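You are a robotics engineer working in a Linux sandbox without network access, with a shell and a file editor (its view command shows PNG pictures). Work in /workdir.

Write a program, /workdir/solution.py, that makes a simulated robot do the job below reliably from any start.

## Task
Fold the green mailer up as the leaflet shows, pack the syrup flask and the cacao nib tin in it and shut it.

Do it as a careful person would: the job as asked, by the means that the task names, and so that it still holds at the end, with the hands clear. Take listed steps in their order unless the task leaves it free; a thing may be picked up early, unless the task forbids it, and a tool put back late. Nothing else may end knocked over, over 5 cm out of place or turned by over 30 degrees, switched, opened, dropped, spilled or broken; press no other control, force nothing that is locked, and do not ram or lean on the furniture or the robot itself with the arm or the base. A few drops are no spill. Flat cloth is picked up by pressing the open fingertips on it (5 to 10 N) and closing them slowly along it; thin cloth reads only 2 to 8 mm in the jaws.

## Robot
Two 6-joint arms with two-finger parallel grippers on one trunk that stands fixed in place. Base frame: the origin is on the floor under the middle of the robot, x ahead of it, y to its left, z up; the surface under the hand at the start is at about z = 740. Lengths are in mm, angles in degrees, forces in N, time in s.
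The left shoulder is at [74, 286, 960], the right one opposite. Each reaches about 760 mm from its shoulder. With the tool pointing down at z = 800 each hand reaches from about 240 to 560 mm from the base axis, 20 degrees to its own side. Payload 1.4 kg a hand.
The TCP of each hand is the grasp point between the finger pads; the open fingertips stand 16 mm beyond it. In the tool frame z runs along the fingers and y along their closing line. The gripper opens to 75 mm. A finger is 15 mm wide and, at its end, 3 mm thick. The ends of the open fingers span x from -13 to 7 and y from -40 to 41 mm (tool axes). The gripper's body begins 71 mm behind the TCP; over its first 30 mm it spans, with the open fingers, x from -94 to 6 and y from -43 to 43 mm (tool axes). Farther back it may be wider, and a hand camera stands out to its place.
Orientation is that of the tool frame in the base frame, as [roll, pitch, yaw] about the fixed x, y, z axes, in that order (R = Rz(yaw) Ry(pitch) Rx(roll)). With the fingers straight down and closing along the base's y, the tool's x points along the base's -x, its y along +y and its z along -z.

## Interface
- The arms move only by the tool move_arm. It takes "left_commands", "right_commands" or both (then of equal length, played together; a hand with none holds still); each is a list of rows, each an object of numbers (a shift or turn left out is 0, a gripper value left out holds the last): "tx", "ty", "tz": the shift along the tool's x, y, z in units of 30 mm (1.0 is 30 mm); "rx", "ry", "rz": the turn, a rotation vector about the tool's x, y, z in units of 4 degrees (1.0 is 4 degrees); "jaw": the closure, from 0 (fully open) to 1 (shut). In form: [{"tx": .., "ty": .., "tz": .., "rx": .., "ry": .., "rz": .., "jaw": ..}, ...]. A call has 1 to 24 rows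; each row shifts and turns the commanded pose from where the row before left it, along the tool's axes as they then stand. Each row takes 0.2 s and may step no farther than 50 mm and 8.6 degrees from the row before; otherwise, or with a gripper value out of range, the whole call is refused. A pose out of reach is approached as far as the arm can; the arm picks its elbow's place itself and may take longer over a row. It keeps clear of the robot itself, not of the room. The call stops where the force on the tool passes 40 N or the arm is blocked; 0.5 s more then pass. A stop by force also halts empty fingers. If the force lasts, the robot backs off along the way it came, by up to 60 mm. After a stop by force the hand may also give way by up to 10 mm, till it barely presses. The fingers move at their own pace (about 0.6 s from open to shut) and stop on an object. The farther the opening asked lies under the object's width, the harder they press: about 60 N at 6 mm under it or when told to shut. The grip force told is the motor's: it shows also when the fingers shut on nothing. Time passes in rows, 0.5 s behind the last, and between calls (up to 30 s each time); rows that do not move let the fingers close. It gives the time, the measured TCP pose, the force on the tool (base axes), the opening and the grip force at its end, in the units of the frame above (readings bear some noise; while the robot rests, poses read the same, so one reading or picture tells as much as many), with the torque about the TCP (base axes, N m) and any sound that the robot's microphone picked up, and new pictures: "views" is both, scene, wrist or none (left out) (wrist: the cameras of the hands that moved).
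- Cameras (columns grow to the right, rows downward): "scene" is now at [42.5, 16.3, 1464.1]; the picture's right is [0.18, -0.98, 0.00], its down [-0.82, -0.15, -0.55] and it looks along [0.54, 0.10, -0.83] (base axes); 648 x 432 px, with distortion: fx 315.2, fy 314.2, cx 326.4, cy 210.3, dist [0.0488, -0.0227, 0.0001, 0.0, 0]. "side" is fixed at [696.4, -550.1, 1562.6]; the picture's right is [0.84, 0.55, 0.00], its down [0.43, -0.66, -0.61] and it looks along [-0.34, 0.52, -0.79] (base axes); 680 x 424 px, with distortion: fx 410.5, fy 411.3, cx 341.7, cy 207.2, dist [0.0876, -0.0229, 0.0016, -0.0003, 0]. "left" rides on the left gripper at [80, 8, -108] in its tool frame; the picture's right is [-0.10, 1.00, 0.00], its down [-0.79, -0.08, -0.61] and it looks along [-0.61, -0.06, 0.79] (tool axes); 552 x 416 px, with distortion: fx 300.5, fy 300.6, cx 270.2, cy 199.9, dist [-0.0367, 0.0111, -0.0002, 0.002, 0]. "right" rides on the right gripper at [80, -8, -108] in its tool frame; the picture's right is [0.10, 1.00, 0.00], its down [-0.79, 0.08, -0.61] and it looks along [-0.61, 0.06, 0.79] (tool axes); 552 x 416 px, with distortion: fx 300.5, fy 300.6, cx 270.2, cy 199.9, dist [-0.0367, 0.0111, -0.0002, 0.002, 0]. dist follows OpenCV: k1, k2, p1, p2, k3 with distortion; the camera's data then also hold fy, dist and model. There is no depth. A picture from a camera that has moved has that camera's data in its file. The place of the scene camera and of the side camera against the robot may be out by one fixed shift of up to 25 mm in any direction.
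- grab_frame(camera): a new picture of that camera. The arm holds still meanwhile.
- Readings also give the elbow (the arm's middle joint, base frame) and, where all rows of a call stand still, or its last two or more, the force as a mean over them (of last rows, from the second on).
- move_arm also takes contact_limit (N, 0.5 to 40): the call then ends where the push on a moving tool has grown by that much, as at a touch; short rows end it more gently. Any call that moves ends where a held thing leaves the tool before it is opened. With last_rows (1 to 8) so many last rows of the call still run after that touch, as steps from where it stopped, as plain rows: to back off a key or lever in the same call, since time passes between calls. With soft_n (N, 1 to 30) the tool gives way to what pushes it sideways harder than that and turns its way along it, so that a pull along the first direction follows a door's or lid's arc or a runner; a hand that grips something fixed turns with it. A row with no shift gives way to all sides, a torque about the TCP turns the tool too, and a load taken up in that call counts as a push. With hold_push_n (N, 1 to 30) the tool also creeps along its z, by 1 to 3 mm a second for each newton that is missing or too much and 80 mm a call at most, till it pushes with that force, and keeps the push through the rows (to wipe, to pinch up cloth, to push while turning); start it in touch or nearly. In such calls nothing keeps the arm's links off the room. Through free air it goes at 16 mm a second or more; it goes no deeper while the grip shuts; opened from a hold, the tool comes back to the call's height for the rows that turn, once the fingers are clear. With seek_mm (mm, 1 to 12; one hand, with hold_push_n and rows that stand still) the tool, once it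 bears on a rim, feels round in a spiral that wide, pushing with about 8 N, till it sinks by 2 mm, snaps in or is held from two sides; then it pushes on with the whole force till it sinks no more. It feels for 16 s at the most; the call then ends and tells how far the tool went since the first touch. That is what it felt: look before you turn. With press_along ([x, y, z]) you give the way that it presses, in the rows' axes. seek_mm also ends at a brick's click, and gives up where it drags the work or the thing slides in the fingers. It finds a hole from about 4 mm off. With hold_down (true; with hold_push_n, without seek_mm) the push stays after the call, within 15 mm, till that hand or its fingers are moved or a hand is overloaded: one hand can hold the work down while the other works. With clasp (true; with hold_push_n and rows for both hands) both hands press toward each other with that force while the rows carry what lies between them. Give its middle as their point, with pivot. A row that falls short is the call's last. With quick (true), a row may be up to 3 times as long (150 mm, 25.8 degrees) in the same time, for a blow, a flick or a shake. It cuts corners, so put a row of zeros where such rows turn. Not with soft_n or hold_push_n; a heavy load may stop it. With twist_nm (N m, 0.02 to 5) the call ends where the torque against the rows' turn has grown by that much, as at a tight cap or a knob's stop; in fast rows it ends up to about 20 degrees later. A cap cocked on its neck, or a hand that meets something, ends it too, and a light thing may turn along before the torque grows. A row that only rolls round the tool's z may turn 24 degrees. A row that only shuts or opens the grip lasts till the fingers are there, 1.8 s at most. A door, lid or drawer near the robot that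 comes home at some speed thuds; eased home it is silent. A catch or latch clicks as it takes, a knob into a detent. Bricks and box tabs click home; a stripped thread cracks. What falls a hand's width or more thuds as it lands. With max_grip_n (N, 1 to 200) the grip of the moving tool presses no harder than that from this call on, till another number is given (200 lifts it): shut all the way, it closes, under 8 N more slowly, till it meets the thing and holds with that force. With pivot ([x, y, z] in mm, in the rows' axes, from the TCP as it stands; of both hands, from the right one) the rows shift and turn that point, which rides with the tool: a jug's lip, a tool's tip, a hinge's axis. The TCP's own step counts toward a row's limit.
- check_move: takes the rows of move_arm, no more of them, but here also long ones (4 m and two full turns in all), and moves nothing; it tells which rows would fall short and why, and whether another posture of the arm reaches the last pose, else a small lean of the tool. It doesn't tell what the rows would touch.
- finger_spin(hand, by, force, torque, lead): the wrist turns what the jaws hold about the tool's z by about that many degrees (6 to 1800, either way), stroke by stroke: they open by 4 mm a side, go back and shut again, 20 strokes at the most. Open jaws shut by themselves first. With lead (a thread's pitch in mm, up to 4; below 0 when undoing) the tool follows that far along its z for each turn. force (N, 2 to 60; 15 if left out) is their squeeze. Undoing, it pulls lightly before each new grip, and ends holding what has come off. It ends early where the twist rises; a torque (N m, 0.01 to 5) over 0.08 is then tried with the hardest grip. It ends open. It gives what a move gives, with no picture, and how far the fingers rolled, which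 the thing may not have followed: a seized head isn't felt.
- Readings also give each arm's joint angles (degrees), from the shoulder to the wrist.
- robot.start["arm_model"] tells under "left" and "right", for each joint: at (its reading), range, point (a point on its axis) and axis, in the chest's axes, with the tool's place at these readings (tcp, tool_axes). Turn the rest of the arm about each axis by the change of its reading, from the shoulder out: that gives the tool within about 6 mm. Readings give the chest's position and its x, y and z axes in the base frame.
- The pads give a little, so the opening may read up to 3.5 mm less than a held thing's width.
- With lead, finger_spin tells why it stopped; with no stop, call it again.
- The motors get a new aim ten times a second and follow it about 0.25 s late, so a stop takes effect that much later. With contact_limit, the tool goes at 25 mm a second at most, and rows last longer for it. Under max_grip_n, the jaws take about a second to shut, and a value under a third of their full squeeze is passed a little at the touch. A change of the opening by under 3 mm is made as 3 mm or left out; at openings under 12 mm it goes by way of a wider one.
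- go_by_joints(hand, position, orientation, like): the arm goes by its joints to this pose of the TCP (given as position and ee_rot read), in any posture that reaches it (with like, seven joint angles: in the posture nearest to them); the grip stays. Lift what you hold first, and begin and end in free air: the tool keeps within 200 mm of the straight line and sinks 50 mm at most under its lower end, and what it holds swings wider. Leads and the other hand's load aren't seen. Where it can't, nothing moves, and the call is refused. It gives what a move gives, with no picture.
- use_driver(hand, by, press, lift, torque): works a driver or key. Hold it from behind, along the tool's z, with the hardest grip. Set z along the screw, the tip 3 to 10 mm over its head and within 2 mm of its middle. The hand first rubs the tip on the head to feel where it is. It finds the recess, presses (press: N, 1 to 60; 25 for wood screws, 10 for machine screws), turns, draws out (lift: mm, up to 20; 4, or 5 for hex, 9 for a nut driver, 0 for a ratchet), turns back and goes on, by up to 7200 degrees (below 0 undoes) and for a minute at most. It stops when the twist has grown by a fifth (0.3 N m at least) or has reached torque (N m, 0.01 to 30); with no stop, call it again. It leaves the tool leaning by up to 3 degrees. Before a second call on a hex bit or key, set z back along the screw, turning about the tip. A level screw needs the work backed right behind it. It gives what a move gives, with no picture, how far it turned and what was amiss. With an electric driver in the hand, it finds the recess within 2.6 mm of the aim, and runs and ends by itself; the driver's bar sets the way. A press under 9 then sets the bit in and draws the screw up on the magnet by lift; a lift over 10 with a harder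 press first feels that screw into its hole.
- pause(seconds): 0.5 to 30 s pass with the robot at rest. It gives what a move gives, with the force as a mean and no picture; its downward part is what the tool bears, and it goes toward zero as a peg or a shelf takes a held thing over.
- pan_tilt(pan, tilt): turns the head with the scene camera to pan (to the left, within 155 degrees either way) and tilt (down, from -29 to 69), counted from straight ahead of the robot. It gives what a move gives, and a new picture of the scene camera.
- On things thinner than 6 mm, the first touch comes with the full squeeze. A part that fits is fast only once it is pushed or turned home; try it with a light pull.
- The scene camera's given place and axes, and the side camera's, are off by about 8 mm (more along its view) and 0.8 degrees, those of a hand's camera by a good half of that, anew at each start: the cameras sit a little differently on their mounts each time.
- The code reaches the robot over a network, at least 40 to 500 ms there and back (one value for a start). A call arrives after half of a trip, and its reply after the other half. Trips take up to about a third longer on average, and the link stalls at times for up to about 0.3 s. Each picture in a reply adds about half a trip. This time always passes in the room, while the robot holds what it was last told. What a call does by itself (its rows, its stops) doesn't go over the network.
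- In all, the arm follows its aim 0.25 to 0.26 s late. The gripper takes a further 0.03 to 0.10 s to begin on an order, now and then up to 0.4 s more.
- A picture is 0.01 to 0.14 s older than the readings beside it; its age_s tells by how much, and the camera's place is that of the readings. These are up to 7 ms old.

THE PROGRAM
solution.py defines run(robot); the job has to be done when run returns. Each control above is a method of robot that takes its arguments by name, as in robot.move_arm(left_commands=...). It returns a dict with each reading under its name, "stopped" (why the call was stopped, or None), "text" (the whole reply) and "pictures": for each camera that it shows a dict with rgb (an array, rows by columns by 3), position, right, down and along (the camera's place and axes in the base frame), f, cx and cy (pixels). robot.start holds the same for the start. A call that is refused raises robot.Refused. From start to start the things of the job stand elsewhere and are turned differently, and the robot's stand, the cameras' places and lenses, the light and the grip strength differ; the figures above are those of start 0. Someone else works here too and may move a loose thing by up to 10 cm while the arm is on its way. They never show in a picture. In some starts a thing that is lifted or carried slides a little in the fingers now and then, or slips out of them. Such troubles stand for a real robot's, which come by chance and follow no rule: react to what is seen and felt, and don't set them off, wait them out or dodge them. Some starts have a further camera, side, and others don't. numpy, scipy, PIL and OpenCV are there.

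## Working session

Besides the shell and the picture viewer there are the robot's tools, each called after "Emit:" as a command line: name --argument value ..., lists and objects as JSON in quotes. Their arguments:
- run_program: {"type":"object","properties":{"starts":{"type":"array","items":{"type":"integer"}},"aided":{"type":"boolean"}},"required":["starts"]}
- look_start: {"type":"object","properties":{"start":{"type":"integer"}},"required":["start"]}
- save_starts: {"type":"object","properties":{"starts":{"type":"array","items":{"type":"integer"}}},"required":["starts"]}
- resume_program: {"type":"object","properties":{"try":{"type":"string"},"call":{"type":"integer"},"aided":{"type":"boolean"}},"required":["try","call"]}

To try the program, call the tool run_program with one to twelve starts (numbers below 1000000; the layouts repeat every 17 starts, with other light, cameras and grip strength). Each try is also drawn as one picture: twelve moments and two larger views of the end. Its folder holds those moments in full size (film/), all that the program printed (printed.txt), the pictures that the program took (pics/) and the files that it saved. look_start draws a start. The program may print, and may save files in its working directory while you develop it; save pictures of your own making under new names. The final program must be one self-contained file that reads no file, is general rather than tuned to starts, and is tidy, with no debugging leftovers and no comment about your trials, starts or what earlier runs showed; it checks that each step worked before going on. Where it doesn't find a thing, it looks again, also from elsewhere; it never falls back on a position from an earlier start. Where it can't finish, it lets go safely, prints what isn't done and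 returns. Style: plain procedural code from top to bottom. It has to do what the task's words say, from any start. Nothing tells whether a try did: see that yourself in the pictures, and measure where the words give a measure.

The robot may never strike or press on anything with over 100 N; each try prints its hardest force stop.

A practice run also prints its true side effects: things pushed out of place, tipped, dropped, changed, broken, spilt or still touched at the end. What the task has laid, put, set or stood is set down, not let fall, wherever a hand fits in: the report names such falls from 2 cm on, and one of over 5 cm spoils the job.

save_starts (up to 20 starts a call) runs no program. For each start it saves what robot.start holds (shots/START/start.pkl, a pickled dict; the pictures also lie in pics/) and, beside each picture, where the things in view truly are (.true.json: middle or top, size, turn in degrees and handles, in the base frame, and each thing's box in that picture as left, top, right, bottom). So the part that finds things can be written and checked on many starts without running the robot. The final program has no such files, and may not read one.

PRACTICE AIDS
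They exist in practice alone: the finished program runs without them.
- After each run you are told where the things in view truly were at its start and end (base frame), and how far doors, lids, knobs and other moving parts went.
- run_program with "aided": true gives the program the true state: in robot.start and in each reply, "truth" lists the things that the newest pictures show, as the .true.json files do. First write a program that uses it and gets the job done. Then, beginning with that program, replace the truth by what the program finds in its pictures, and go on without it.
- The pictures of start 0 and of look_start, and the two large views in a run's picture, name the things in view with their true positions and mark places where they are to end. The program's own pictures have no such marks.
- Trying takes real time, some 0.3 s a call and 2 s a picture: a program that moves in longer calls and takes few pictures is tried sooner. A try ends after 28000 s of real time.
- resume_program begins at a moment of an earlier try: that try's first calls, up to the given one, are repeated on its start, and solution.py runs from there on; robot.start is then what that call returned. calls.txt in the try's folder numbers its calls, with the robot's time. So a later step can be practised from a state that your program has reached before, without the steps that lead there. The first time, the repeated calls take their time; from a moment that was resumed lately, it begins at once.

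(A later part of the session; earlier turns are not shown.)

```bash
cd /workdir && for f in e17 e18 e20; do echo "#### $f"; cat $f.py; done
```

```text
#### e17
def sounds(): return [l for l in S['reply']['text'].split('\n') if not l.startswith(('t:','left','right','chest','head'))]
def seat(a,F_=24):
    s=-side(a); R=ori(a,-86,47); P=lambda z,F=0: at((s*66,-3,z),R,(0,0,-F),(-5,0,0))
    go(gap=0,**{a:[P(100)]}); go('seat',step=8,rest=1,**{a:[P(78),P(72,F_)]}); go('seated',**{a:[P(76),P(100)]})
def scoop(a):
    s=-side(a); gap=40
    def P(R,x,z,N=0,T=0,gap=40): return at((s*x,-5,z),R,(-s*N,0,T),finger(R,(s,0,-.5),gap,5))
    R1=pad(a,12,5,10); R2=pad(a,30,5,10); R3=pad(a,55,5,10)
    go(gap=gap,**{a:[at((s*200,0,90),ori(a,-60,35)),P(R1,245,60)]})
    go('down',step=20,**{a:[P(R1,243,14),P(R1,243,0,0,-2.5)]}); z0=local(here(a))[0][2]
    go('lift',step=4,**{a:[P(R1,236,z0,2,-2.5),P(R1,236,z0,3.5,-2.5),P(R1,236,z0,3,0),P(R1,235,z0+16,3,1)]})
    go('off',step=12,**{a:[P(R1,235,z0+16),P(R1,250,z0+18),P(R2,246,z0+10),P(R2,244,z0+1,0,-2.5)]})
    go('scoop',step=6,**{a:[P(R2,236,z0+1,3.5,-2.5),P(R3,235,z0+2,3.5,-2),P(R3,215,z0+2,2.5,-1)]})
def wrap(a):
    b=other(a); s=-side(a); w='r' if s>0 else 'l'; n=(w+'ow',w+'wt',w+'iw')
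    def G(*f): S['folds'].update(zip(n,f)); F(**{w+'fe':90,w+'be':90})
    G(85,0,0); go('w1',step=15,gap=58,gradual=True,**{a:[W(a,66,170,40),W(a,62,125,50,1)]})
    G(90,45,10); near('w2',a,W(a,52,99,54,2.5,1.5),step=12,mask=(1,0,1))
    G(90,97,25); go('w4',step=12,**{a:[W(a,25,98,56,2,3),W(a,0,98,55,0,4)]}); snap('side')
    G(90,90,78); go('w6',step=5,gap=22,gradual=True,**{a:[W(a,0,97,35,0,4,44),W(a,0,96,24,0,2,22)]})
    G(90,90,90); go('w8',gap=0,max_grip_n=200,rest=4,**{a:W(a,0,96,22,0,1,10)})
    go('open',gap=40,rest=1,**{a:W(a,0,96,22,0,0,10)}); go(**{a:W(a,0,110,100,0,0,40)}); snap('scene'); log(angles())
def thing(name,guess):
    if dry(): return guess
    snap('scene'); t=[t for t in S['reply']['truth'] if t['name']==name]
    return (*t[0]['centre'][:2],t[0]['yaw']) if t else guess
def swing(h,goal,n=6):
    a,b=[ik(h,(g.p-g.R@g.point,g.R))[0] for g in (S['aim'][h],goal)]
    return [spot((p,R)) for p,R in zip(*chain(h,np.linspace(a,b,n+1)[1:-1])[:2])]+[goal]
def pack(a,name,guess,floor):
    x,y,yaw=thing(name,guess); s=-side(a); lean=15
    q=lambda R:ik(a,(vec(x,y,750),R))
    R=min([rot(2,yaw+k)@ori(a,90,lean) for k in (0,180)],key=lambda R:abs(q(R)[0][5]+50)+1000*(q(R)[1]<8))
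    P=lambda z,F=0: spot((vec(x,y,TABLE+z),R),(0,0,-F)); log(name,R[:,1],yaw)
    go(gap=75,**{a:swing(a,P(110))+[P(40)]}); near('at',a,P(8),step=15,tol=2); g=S['aim'][a]
    go('grip',gap=0,max_grip_n=25,rest=5,**{a:g}); z=here(a).p[2]-TABLE
    Q=lambda h,F=0,x=0: at((s*x,6-h*.14,z+floor+h+3),ori(a,90,lean,8),(0,0,-F))
    go(**{a:P(110)}); go('carry',**{a:swing(a,Q(110-floor,0,100))+[Q(100-floor)]}); near('over',a,Q(15),tol=2,step=20); snap('side',a)
    bias=S['aim'][a].p-Q(15).p; g=Q(-1,2); g=g._replace(p=g.p+bias)
    go('down',step=8,**{a:g}); go('let',gap=60,rest=3,**{a:g._replace(push=np.zeros(6))})
    go('up',**{a:[Q(100-floor),Q(130-floor,0,215)]}); snap('scene'); log([(t['name'],t['centre'],t['yaw']) for t in S['reply'].get('truth',[]) if t['name']==name])
def both(f): return {h:f(h) for h in HANDS}
def wall_angle(): return (not dry() and ang('bw')) or 85
def wings():
    B=wall_angle()
    def P(h,w,L=36,lean=52):
        s=-side(h); n=('r' if s>0 else 'l')+'lw'; up=L-36
        G=(vec(s*(82+L),125.6+58+up*.7,CARD/2),rot(0,-90)@ori(h,90,lean))
        p,R=compose(panel(n,{'bw':B,n:w}),G); return at(p,R)
    go(gap=50,**both(lambda h:swing(h,P(h,0,90)))); go('wing',step=20,**both(lambda h:P(h,0))); snap('side')
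    go('pinch',gap=0,max_grip_n=200,rest=2,**both(lambda h:P(h,0)))
    F(rlw=78,llw=78); go('turn',step=15,**both(lambda h:[P(h,w) for w in (26,52,78)])); snap('side','scene'); log(angles())
    F(rlw=38,llw=38); go('back',step=15,**both(lambda h:[P(h,w) for w in (58,38)]))
    go('open',gap=30,rest=1,**both(lambda h:P(h,38))); go(**both(lambda h:P(h,38,85))); snap('scene'); log(angles()); mark('wings1')
    def Q(h,x,gap,N=0,front=30):
        s=-side(h); R=rot(0,-90)@ori(h,90,65); p,R=compose(panel('l',{'bw':B}),(vec(s*x,125.6+62,front),R))
        return at(p,R,(-s*N,0,0),finger(R,(0,-1,0),gap))
    go(gap=46,**both(lambda h:Q(h,165,46,0,22))); go('in',step=15,**both(lambda h:Q(h,122,46,0,24)))
    F(rlw=128,llw=128); go('push',step=12,**both(lambda h:[Q(h,85,46,4,36),Q(h,52,46,4,36)])); snap('side','scene'); log(angles())
    F(rlw=172,llw=172); go('squeeze',step=4,gap=0,gradual=True,rest=2,**both(lambda h:Q(h,48,6,0,5))); snap('side','scene'); log(angles())
    F(rlw=93,llw=93); go('open',step=8,gap=54,gradual=True,**both(lambda h:Q(h,62,54,0,40))); go(**both(lambda h:Q(h,150,54,0,40))); snap('scene'); log(angles()); mark('wings2')
def lid(a):
    b=other(a); s=-side(a); B=wall_angle()
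    def P(l,t,out=0,D=0,M=0):
        f=dict(bw=B,l=l,tf=t); F(**f); G=(vec(s*(48+out),235.3+34+out*.8,CARD/2),rot(0,-90)@ori(a,90,50))
        p,R=compose(panel('tf',f),G); return at(p,R,-D*panel('l',f)[1][:,1],twist=(M,0,0))
    go(gap=50,**{a:swing(a,P(0,0,70))}); go('tuck',step=20,**{a:P(0,0)}); go('pinch',gap=0,rest=2,**{a:P(0,0)}); snap('side')
    go('fold',step=15,**{a:[P(2,25,0,4,300),P(4,55,0,4,340),P(4,80,0,4,340)]}); snap('side','scene'); log(angles())
    go('back',step=15,**{a:[P(2,60,0,3,150),P(0,40)]}); go('open',gap=40,rest=1,**{a:P(0,40)}); go(**{a:P(0,40,50)}); snap('scene'); log(angles()); mark('tuck1')
    def T(l,t,beta,gap,push=(0,0,0),off=0):
        f=dict(bw=B,l=l,tf=t); F(**f); R=ori(a,90,40,beta)
        return at(on('tf',f,(s*20,235.3+44,-off)),R,push,finger(R,(0,-1,0),gap,5))
    go(gap=64,**{a:[T(0,40,10,64,off=40)._replace(p=T(0,40,10,64).p+[0,-s*30,55]),T(0,40,5,64,off=12)]})
    near('down',a,[T(0,45,5,64,(0,-.5,-1)),T(4,75,0,64,(0,-.5,-7)),T(8,108,-10,64,(0,1,-8))],step=10,tol=3); snap('side','scene'); log(angles()); mark('tuck2')
    go('wedge',step=8,gap=50,gradual=True,**{a:T(15,112,-14,50,(0,1,-7))}); snap('side','scene'); log(angles())
    go('lower',step=12,**{a:[T(35,112,-5,50,(0,1,-6)),T(55,112,12,50,(0,1,-6))]}); snap('side','scene'); log(angles()); mark('above')
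    near('in',a,T(72,110,25,50,(0,1,-6)),step=8,tol=3); snap('side','scene'); log(angles()); mark('in')
    def L(l,gap,D=5):
        f=dict(bw=B,l=l,tf=95); F(**f); R=ori(a,90,40,6)
        return at(on('l',f,(s*20,235.3-40,0)),R,(0,0,-D),finger(R,(0,1,0),gap,5))
    go('let',step=6,gap=75,gradual=True,**{a:L(76,75)}); snap('side','scene'); log(angles())
    go('press',step=8,**{a:[L(88,75),L(97,75,13)]}); snap('side','scene'); log(angles())
    g=L(97,75,0); go('off',**{a:[g,g._replace(p=g.p+[0,0,70])]})
def main(robot):
    restore(robot,ST); S['folds'].update(fw=86,bw=86,rwt=90,riw=90); a='right'; b='left'; true_box((368,8,-90))
    go(right=[W(a,0,104,105,0,0,50),at((150,-10,125),ori(a,-30,35))]); seat(a); snap('scene',b); log(angles()); mark('seated')
    K=lambda z,T=0: at((90,-8,z),rot(0,19)@pad(a,0),(0,0,-T))
    go(gap=44,right=[at((150,-10,125),ori(a,-30,35)),K(110),K(36)]); go('pinch',gap=0,rest=3,right=K(36)); go('hold',right=K(36,14))
    R=ori(b,-90,47); P=lambda x,z,F=0,N=0: at((-x,0,z),R,(N,0,-F),(-5,0,0))
    go('ears in',step=6,left=[P(72,62,6,2),P(56,64,4,2)]); go('free',left=[P(60,95)]); snap('scene',b); log(angles())
    F(lbe=80,lfe=84); scoop(b); D=lambda *k:door_spot(b,*k)
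    go('raise',step=12,gap=75,gradual=True,left=D(20,85,60,1))
    F(low=60,lbe=88,lfe=88); go('raise',step=12,left=[D(35,72,60,2),D(60,64,60,2.5)])
    F(low=85); go('raise',step=12,left=[D(85,60,58,2.5)]); snap('side')
    F(low=44); go('back',step=20,left=[D(60,66,58,1),D(40,76,60,0),D(35,170,60,0)]); go(gap=20,left=W(b,66,235,32,gap=20)); snap('scene'); log(angles()); mark('ldoor')
    wrap(b); go(left=at((-150,-10,125),ori(b,-30,35))); seat(b); go(gap=44,rest=2,right=K(36)); go(right=[K(110),park(a)],left=[at((-150,-10,125),ori(b,-30,35)),park(b)]); true_box((368,8,-90)); snap('side'); log(angles()); mark('box')
    if not dry() and (ang('liw') or 90)<70: return
    pack(b,'syrup flask',(363,335,62),CARD); pack(a,'cacao nib tin',(369,-333,85),CARD+22); true_box((368,8,-90)); mark('packed')
    wings(); true_box((368,8,-90)); go(left=swing(b,park(b))); lid(a)
    go(right=park(a)); snap('side','scene'); log(angles())
#### e18
def sounds(): return [l for l in S['reply']['text'].split('\n') if not l.startswith(('t:','left','right','chest','head'))]
def seat(a,F_=24):
    s=-side(a); R=ori(a,-86,47); P=lambda z,F=0: at((s*66,-3,z),R,(0,0,-F),(-5,0,0))
    go(gap=0,**{a:[P(100)]}); go('seat',step=8,rest=1,**{a:[P(78),P(72,F_)]}); go('seated',**{a:[P(76),P(100)]})
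def scoop(a):
    s=-side(a); gap=40
    def P(R,x,z,N=0,T=0,gap=40): return at((s*x,-5,z),R,(-s*N,0,T),finger(R,(s,0,-.5),gap,5))
    R1=pad(a,12,5,10); R2=pad(a,30,5,10); R3=pad(a,55,5,10)
    go(gap=gap,**{a:[at((s*200,0,90),ori(a,-60,35)),P(R1,245,60)]})
    go('down',step=20,**{a:[P(R1,243,14),P(R1,243,0,0,-2.5)]}); z0=local(here(a))[0][2]
    go('lift',step=4,**{a:[P(R1,236,z0,2,-2.5),P(R1,236,z0,3.5,-2.5),P(R1,236,z0,3,0),P(R1,235,z0+16,3,1)]})
    go('off',step=12,**{a:[P(R1,235,z0+16),P(R1,250,z0+18),P(R2,246,z0+10),P(R2,244,z0+1,0,-2.5)]})
    go('scoop',step=6,**{a:[P(R2,236,z0+1,3.5,-2.5),P(R3,235,z0+2,3.5,-2),P(R3,215,z0+2,2.5,-1)]})
def wrap(a):
    b=other(a); s=-side(a); w='r' if s>0 else 'l'; n=(w+'ow',w+'wt',w+'iw')
    def G(*f): S['folds'].update(zip(n,f)); F(**{w+'fe':90,w+'be':90})
    G(85,0,0); go('w1',step=15,gap=58,gradual=True,**{a:[W(a,66,170,40),W(a,62,125,50,1)]})
    G(90,45,10); near('w2',a,W(a,52,99,54,2.5,1.5),step=12,mask=(1,0,1))
    G(90,97,25); go('w4',step=12,**{a:[W(a,25,98,56,2,3),W(a,0,98,55,0,4)]}); snap('side')
    G(90,90,68); go('w6',step=6,gap=35,gradual=True,**{a:[W(a,0,97,35,0,4,46),W(a,0,96,13,0,3,35)]}); near('w7',a,W(a,0,96,13,0,1,35),mask=(0,1,1),tries=2); log('   ',tab(a))
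    g=S['aim'][a]; g=g._replace(p=g.p+S['box'][1]@[-s*5,0,0],point=np.zeros(3),push=np.zeros(6))
    G(90,90,90); go('w8',gap=0,gradual=True,step=4,max_grip_n=200,rest=4,**{a:g}); log('   ',tab(a))
    for k in range(2):
        if S['reply'][a+'_opening']>10: go('again',gap=0,rest=6,**{a:g}); log('   ',tab(a))
def thing(name,guess):
    if dry(): return guess
    snap('scene'); t=[t for t in S['reply']['truth'] if t['name']==name]
    return (*t[0]['centre'][:2],t[0]['yaw']) if t else guess
def swing(h,goal,n=6):
    a,b=[ik(h,(g.p-g.R@g.point,g.R))[0] for g in (S['aim'][h],goal)]
    return [spot((p,R)) for p,R in zip(*chain(h,np.linspace(a,b,n+1)[1:-1])[:2])]+[goal]
def pack(a,name,guess,floor):
    x,y,yaw=thing(name,guess); s=-side(a); lean=15
    q=lambda R:ik(a,(vec(x,y,750),R))
    R=min([rot(2,yaw+k)@ori(a,90,lean) for k in (0,180)],key=lambda R:abs(q(R)[0][5]+50)+1000*(q(R)[1]<8))
    P=lambda z,F=0: spot((vec(x,y,TABLE+z),R),(0,0,-F)); log(name,R[:,1],yaw)
    go(gap=75,**{a:swing(a,P(110))+[P(40)]}); near('at',a,P(8),step=15,tol=2); g=S['aim'][a]
    go('grip',gap=0,max_grip_n=25,rest=5,**{a:g}); z=here(a).p[2]-TABLE
    Q=lambda h,F=0,x=0: at((s*x,6-h*.14,z+floor+h+3),ori(a,90,lean,8),(0,0,-F))
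    go(**{a:P(110)}); go('carry',**{a:swing(a,Q(110-floor,0,100))+[Q(100-floor)]}); near('over',a,Q(15),tol=2,step=20); snap('side',a)
    bias=S['aim'][a].p-Q(15).p; g=Q(-1,2); g=g._replace(p=g.p+bias)
    go('down',step=8,**{a:g}); go('let',gap=60,rest=3,**{a:g._replace(push=np.zeros(6))})
    go('up',**{a:[Q(100-floor),Q(130-floor,0,215)]}); snap('scene'); log([(t['name'],t['centre'],t['yaw']) for t in S['reply'].get('truth',[]) if t['name']==name])
def both(f): return {h:f(h) for h in HANDS}
def wall_angle(): return (not dry() and ang('bw')) or 85
def wings():
    B=wall_angle()
    def P(h,w,L=36,lean=52):
        s=-side(h); n=('r' if s>0 else 'l')+'lw'; up=L-36
        G=(vec(s*(82+L),125.6+58+up*.7,CARD/2),rot(0,-90)@ori(h,90,lean))
        p,R=compose(panel(n,{'bw':B,n:w}),G); return at(p,R)
    go(gap=50,**both(lambda h:swing(h,P(h,0,90)))); go('wing',step=20,**both(lambda h:P(h,0))); snap('side')
    go('pinch',gap=0,max_grip_n=200,rest=2,**both(lambda h:P(h,0)))
    F(rlw=78,llw=78); go('turn',step=15,**both(lambda h:[P(h,w) for w in (26,52,78)])); snap('side','scene'); log(angles())
    F(rlw=38,llw=38); go('back',step=15,**both(lambda h:[P(h,w) for w in (58,38)]))
    go('open',gap=30,rest=1,**both(lambda h:P(h,38))); go(**both(lambda h:P(h,38,85))); snap('scene'); log(angles()); mark('wings1')
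    def Q(h,x,gap,N=0,front=30):
        s=-side(h); R=rot(0,-90)@ori(h,90,65); p,R=compose(panel('l',{'bw':B}),(vec(s*x,125.6+62,front),R))
        return at(p,R,(-s*N,0,0),finger(R,(0,-1,0),gap))
    go(gap=46,**both(lambda h:Q(h,165,46,0,22))); go('in',step=15,**both(lambda h:Q(h,122,46,0,24)))
    F(rlw=128,llw=128); go('push',step=12,**both(lambda h:[Q(h,85,46,4,36),Q(h,52,46,4,36)])); snap('side','scene'); log(angles())
    F(rlw=172,llw=172); go('squeeze',step=4,gap=0,gradual=True,rest=2,**both(lambda h:Q(h,48,6,0,5))); snap('side','scene'); log(angles())
    F(rlw=93,llw=93); go('open',step=8,gap=54,gradual=True,**both(lambda h:Q(h,62,54,0,40))); go(**both(lambda h:Q(h,150,54,0,40))); snap('scene'); log(angles()); mark('wings2')
def lid(a):
    b=other(a); s=-side(a); B=wall_angle()
    def P(l,t,out=0,D=0,M=0):
        f=dict(bw=B,l=l,tf=t); F(**f); G=(vec(s*(48+out),235.3+34+out*.8,CARD/2),rot(0,-90)@ori(a,90,50))
        p,R=compose(panel('tf',f),G); return at(p,R,-D*panel('l',f)[1][:,1],twist=(M,0,0))
    go(gap=50,**{a:swing(a,P(0,0,70))}); go('tuck',step=20,**{a:P(0,0)}); go('pinch',gap=0,rest=2,**{a:P(0,0)}); snap('side')
    go('fold',step=15,**{a:[P(2,25,0,4,300),P(4,55,0,4,340),P(4,80,0,4,340)]}); snap('side','scene'); log(angles())
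    go('back',step=15,**{a:[P(2,60,0,3,150),P(0,40)]}); go('open',gap=40,rest=1,**{a:P(0,40)}); go(**{a:P(0,40,50)}); snap('scene'); log(angles()); mark('tuck1')
    def T(l,t,beta,gap,push=(0,0,0),off=0):
        f=dict(bw=B,l=l,tf=t); F(**f); R=ori(a,90,40,beta)
        return at(on('tf',f,(s*20,235.3+44,-off)),R,push,finger(R,(0,-1,0),gap,5))
    go(gap=64,**{a:[T(0,40,10,64,off=40)._replace(p=T(0,40,10,64).p+[0,-s*30,55]),T(0,40,5,64,off=12)]})
    near('down',a,[T(0,45,5,64,(0,-.5,-1)),T(4,75,0,64,(0,-.5,-7)),T(8,108,-10,64,(0,1,-8))],step=10,tol=3); snap('side','scene'); log(angles()); mark('tuck2')
    go('wedge',step=8,gap=50,gradual=True,**{a:T(15,112,-14,50,(0,1,-7))}); snap('side','scene'); log(angles())
    go('lower',step=12,**{a:[T(35,112,-5,50,(0,1,-6)),T(55,112,12,50,(0,1,-6))]}); snap('side','scene'); log(angles()); mark('above')
    near('in',a,T(72,110,25,50,(0,1,-6)),step=8,tol=3); snap('side','scene'); log(angles()); mark('in')
    def L(l,gap,D=5):
        f=dict(bw=B,l=l,tf=95); F(**f); R=ori(a,90,40,6)
        return at(on('l',f,(s*20,235.3-40,0)),R,(0,0,-D),finger(R,(0,1,0),gap,5))
    go('let',step=6,gap=75,gradual=True,**{a:L(76,75)}); snap('side','scene'); log(angles())
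    go('press',step=8,**{a:[L(88,75),L(97,75,13)]}); snap('side','scene'); log(angles())
    g=L(97,75,0); go('off',**{a:[g,g._replace(p=g.p+[0,0,70])]})
def tab(a):
    w=a[0]; f=A(w+'ow',w+'wt',w+'iw')
    if dry() or None in f: return f
    r=np.radians(np.cumsum(f)); L=[69.1,6.7,69.7]; return f,'x %.1f z %.1f'%(93.2+np.cos(r)@L,1.4+np.sin(r)@L)
def K(a,z,T=0,lean=0,N=0): s=-side(a); return at((s*90,-8,z),rot(0,19)@pad(a,lean),(s*N,0,-T))
def slide(a,z,lean):
    g=S['aim'][a]._replace(push=vec(0,0,-18,0,0,0)); go('down',step=8,**{a:g}); log('   ',tab(a))
    for n in (13,9,6):
        go('ease %d'%n,gap=0,max_grip_n=n,rest=4,**{a:g}); log('   ',tab(a),S['reply'][a+'_grasp_force'])
        if not dry() and (ang(a[0]+'wt') or 0)>76: break
    return dry() or (ang(a[0]+'wt') or 0)>73
def main(robot):
    restore(robot,ST); S['folds'].update(fw=86,bw=86,rwt=90,riw=90); a='right'; b='left'; true_box((368,8,-90))
    ok=slide(a,34,-3); mark('slid')
    go('grip',gap=0,max_grip_n=200,rest=3,right=K(a,30,12)); log('   ',tab(a))
    wrap(b); ok2=slide(b,24,0); mark('slid2')
    go('open',gap=30,max_grip_n=200,rest=2,left=K(b,15,0)); log('   ',tab(b))
    go('open',gap=30,max_grip_n=200,rest=2,right=K(a,25,0)); log('   ',tab(a))
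    if not ok2: return
    go(left=[K(b,105),at((-150,-10,125),ori(b,-30,35))],right=[K(a,105),at((150,-10,125),ori(a,-30,35))]); true_box((368,8,-90))
    seat(b); log('   ',tab(b)); go(left=[at((-150,-10,125),ori(b,-30,35)),park(b)]); seat(a); log('   ',tab(a)); go(right=[at((150,-10,125),ori(a,-30,35)),park(a)])
    true_box((368,8,-90)); snap('side'); log(angles()); mark('box')
    if not dry() and min(ang('liw') or 90,ang('riw') or 90)<80: return
    pack(b,'syrup flask',(363,335,62),CARD); pack(a,'cacao nib tin',(369,-333,85),CARD+22); true_box((368,8,-90)); mark('packed')
    wings(); true_box((368,8,-90)); go(left=swing(b,park(b))); lid(a)
    go(right=park(a)); snap('side','scene'); log(angles())
#### e20
def sounds(): return [l for l in S['reply']['text'].split('\n') if not l.startswith(('t:','left','right','chest','head'))]
def seat(a,F_=24):
    s=-side(a); R=ori(a,-86,47); P=lambda z,F=0: at((s*66,-3,z),R,(0,0,-F),(-5,0,0))
    go(gap=0,**{a:[P(100)]}); go('seat',step=8,rest=1,**{a:[P(78),P(72,F_)]}); go('seated',**{a:[P(76),P(100)]})
def scoop(a):
    s=-side(a); gap=40
    def P(R,x,z,N=0,T=0,gap=40): return at((s*x,-5,z),R,(-s*N,0,T),finger(R,(s,0,-.5),gap,5))
    R1=pad(a,12,5,10); R2=pad(a,30,5,10); R3=pad(a,55,5,10)
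    go(gap=gap,**{a:[at((s*200,0,90),ori(a,-60,35)),P(R1,245,60)]})
    go('down',step=20,**{a:[P(R1,243,14),P(R1,243,0,0,-2.5)]}); z0=local(here(a))[0][2]
    go('lift',step=4,**{a:[P(R1,236,z0,2,-2.5),P(R1,236,z0,3.5,-2.5),P(R1,236,z0,3,0),P(R1,235,z0+16,3,1)]})
    go('off',step=12,**{a:[P(R1,235,z0+16),P(R1,250,z0+18),P(R2,246,z0+10),P(R2,244,z0+1,0,-2.5)]})
    go('scoop',step=6,**{a:[P(R2,236,z0+1,3.5,-2.5),P(R3,235,z0+2,3.5,-2),P(R3,215,z0+2,2.5,-1)]})
def wrap(a):
    b=other(a); s=-side(a); w='r' if s>0 else 'l'; n=(w+'ow',w+'wt',w+'iw')
    def G(*f): S['folds'].update(zip(n,f)); F(**{w+'fe':90,w+'be':90})
    G(85,0,0); go('w1',step=15,gap=58,gradual=True,**{a:[W(a,66,170,40),W(a,62,125,50,1)]})
    G(90,45,10); near('w2',a,W(a,52,99,54,2.5,1.5),step=12,mask=(1,0,1))
    G(90,97,25); go('w4',step=12,**{a:[W(a,25,98,56,2,3),W(a,0,98,55,0,4)]}); snap('side')
    G(90,90,68); go('w6',step=6,gap=35,gradual=True,**{a:[W(a,0,97,35,0,4,46),W(a,0,96,13,0,3,35)]}); near('w7',a,W(a,0,96,13,0,1,35),mask=(0,1,1),tries=2); log('   ',tab(a))
    g=S['aim'][a]; g=g._replace(p=g.p+S['box'][1]@[-s*5,0,0],point=np.zeros(3),push=np.zeros(6))
    G(90,90,90); go('w8',gap=0,gradual=True,step=4,max_grip_n=200,rest=4,**{a:g}); log('   ',tab(a))
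    for k in range(2):
        if S['reply'][a+'_opening']>10: go('again',gap=0,rest=6,**{a:g}); log('   ',tab(a))
def thing(name,guess):
    if dry(): return guess
    snap('scene'); t=[t for t in S['reply']['truth'] if t['name']==name]
    return (*t[0]['centre'][:2],t[0]['yaw']) if t else guess
def swing(h,goal,n=6):
    a,b=[ik(h,(g.p-g.R@g.point,g.R))[0] for g in (S['aim'][h],goal)]
    return [spot((p,R)) for p,R in zip(*chain(h,np.linspace(a,b,n+1)[1:-1])[:2])]+[goal]
def pack(a,name,guess,floor):
    x,y,yaw=thing(name,guess); s=-side(a); lean=15
    q=lambda R:ik(a,(vec(x,y,750),R))
    R=min([rot(2,yaw+k)@ori(a,90,lean) for k in (0,180)],key=lambda R:abs(q(R)[0][5]+50)+1000*(q(R)[1]<8))
    P=lambda z,F=0: spot((vec(x,y,TABLE+z),R),(0,0,-F)); log(name,R[:,1],yaw)
    go(gap=75,**{a:swing(a,P(110))+[P(40)]}); near('at',a,P(8),step=15,tol=2); g=S['aim'][a]
    go('grip',gap=0,max_grip_n=25,rest=5,**{a:g}); z=here(a).p[2]-TABLE
    Q=lambda h,F=0,x=0: at((s*x,6-h*.14,z+floor+h+3),ori(a,90,lean,8),(0,0,-F))
    go(**{a:P(110)}); go('carry',**{a:swing(a,Q(110-floor,0,100))+[Q(100-floor)]}); near('over',a,Q(15),tol=2,step=20); snap('side',a)
    bias=S['aim'][a].p-Q(15).p; g=Q(-1,2); g=g._replace(p=g.p+bias)
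    go('down',step=8,**{a:g}); go('let',gap=60,rest=3,**{a:g._replace(push=np.zeros(6))})
    go('up',**{a:[Q(100-floor),Q(130-floor,0,215)]}); snap('scene'); log([(t['name'],t['centre'],t['yaw']) for t in S['reply'].get('truth',[]) if t['name']==name])
def both(f): return {h:f(h) for h in HANDS}
def wall_angle(): return (not dry() and ang('bw')) or 85
def wings():
    B=90
    def P(h,w,L=36,lean=52):
        s=-side(h); n=('r' if s>0 else 'l')+'lw'; up=L-36
        G=(vec(s*(82+L),125.6+58+up*.7,CARD/2),rot(0,-90)@ori(h,90,lean))
        p,R=compose(panel(n,{'bw':B,n:w}),G); return at(p,R)
    go(gap=50,**both(lambda h:swing(h,P(h,0,90)))); go('wing',step=20,**both(lambda h:P(h,0)))
    go('pinch',gap=0,max_grip_n=200,rest=2,**both(lambda h:P(h,0))); S['box']=box_frame((385,0,-90))
    def turn(*W): F(llw=W[-1][0],rlw=W[-1][1]); go('turn',step=15,left=[P('left',w[0]) for w in W],right=[P('right',w[1]) for w in W])
    turn((25,25),(50,45),(82,45),(116,45)); turn((85,52),(60,60),(60,88),(60,116)); turn((60,88),(60,60))
    go('open',gap=30,rest=1,**both(lambda h:P(h,60))); go(**both(lambda h:P(h,60,80))); snap('scene'); log(angles()); mark('wings1')
    def Q(h,x,front,gap,N=0):
        s=-side(h); R=rot(0,-90)@ori(h,90,65); p,R=compose(panel('l',{'bw':B}),(vec(s*x,125.6+62,front),R))
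        return at(p,R,(-s*N,0,0),finger(R,(0,-1,0),gap))
    go(gap=54,**both(lambda h:[Q(h,165,70,54),Q(h,150,38,54)])); go('in',step=15,**both(lambda h:Q(h,112,38,54)))
    F(rlw=100,llw=100); go('push',step=8,**both(lambda h:[Q(h,96,41,54,2),Q(h,74,42,54,4)])); 
    F(rlw=172,llw=172); go('squeeze',step=5,gap=0,gradual=True,rest=2,**both(lambda h:[Q(h,54,33,40,3),Q(h,45,21,24,1.5),Q(h,41,5,6)]))
    F(rlw=93,llw=93); go('open',step=10,gap=54,gradual=True,**both(lambda h:[Q(h,48,25,28),Q(h,80,42,54)])); go(**both(lambda h:Q(h,150,40,54))); snap('scene'); log(angles()); mark('wings2')
def look(): snap('left'); log(angles())
def lid(a):
    b=other(a); s=-side(a); B=90
    def P(tilt,t,out=0,H=0,D=0,M=0):
        f=dict(bw=B,l=tilt/10,tf=t); F(**f); G=(vec(s*(40+out*.5),235.3+34+out,CARD/2),rot(0,-90)@ori(a,90,28)); Q=rot(0,-tilt); e=vec(0,58,0)
        p,R=compose((e-Q@e,Q),compose(panel('tf',f),G)); return at(p,R,(0,H,-D),twist=(M,0,0))
    go(gap=50,**{a:swing(a,P(0,0,55))}); go('tuck',step=20,**{a:P(0,0)}); go('pinch',gap=0,rest=2,**{a:P(0,0)})
    go('fold',step=15,**{a:[P(12,20,0,.2,5,90),P(25,60,0,-.6,4.5,200),P(35,95,0,-.6,4.5,290),P(42,119,0,-1,4.5,350)]}); look()
    go('back',step=15,**{a:[P(32,95,0,-1,3,200),P(15,72,0,-.3,3,80),P(0,58,0,0,2)]}); go('open',gap=40,rest=1,**{a:P(0,58)}); go(**{a:P(0,58,45)}); true_box((385,0,-90)); look(); mark('tuck1')
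    def T(l,t,beta,gap,H=0,D=0,off=0,lean=55,r=44):
        f=dict(bw=B,l=l,tf=t); F(**f); R=rot(0,beta)@ori(a,90,lean)
        return at(on('tf',f,(-s*3,235.3+r,-off)),R,(0,H,-D),finger(R,(0,-1,0),gap,5))
    g=T(0,60,-20,68,r=50); g=g._replace(p=g.p+[0,0,14])
    go(gap=68,**{a:[T(2,57,10,68)._replace(p=g.p+S['box'][1]@[s*45,-20,35]),g._replace(p=g.p+S['box'][1]@[s*10,0,15]),g]}); show('over',a); look()
    go('down1',step=8,**{a:[T(1,62,-22,68,-.3,.8,r=50),T(7,88,-24,68,.4,2.4)]}); look()
    near('down2',a,T(7,111,-26,68,.8,3.8,r=42),step=8,mask=(0,0,1),tol=2.5); look(); mark('tuck2')
    near('wedge',a,T(8,113,-26,47,0,3,r=42),step=8,gap=47,gradual=True,rest=1,mask=(0,0,1),tol=2.5); look()
    track('lower',a,[T(l,114,l-35,47,-1.2,3,lean=55-l/4,r=42) for l in (20,32,44,54,63)],step=10,each=look); mark('in')
    g=S['aim'][a]; Rb=S['box'][1]; q=here(a); p0=local((q.p+q.R@(vec(*finger(Rb.T@g.R,(0,1,0),47,5))-g.point),g.R))[0]; log('rear',p0)
    def L(gap,beta,dy,dz,D):
        R=rot(0,beta)@ori(a,90,42); return at(p0+[0,dy,dz],R,(0,-.8,-D),finger(R,(0,1,0),gap,5))
    F(l=70,tf=103); track('let',a,[L(53,14,-1,-3,4.5)],step=6,gap=53,gradual=True); track('let',a,[L(66,-8,-3,-8,4.5)],step=6,gap=66,gradual=True); look()
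    F(l=91,tf=90); go('press',step=8,**{a:[L(66,-12,-7,71-p0[2]+8,5),L(66,-12,-8,71-p0[2]-2,12)]}); look()
    go('off',**{a:[L(66,-12,-8,71-p0[2]+5,0),L(66,-5,-8,60,0)]}); look()
def main(robot):
    restore(robot,ST); S['folds'].update(fw=90,bw=90); a='right'; b='left'; true_box((368,5,-90))
    wings(); true_box((385,0,-90)); go(gap=75,left=swing(b,at((-190,10,130),ori(b,90,45)))); lid(a)
    go(right=park(a),left=park(b)); snap('side','scene'); log(angles())
```

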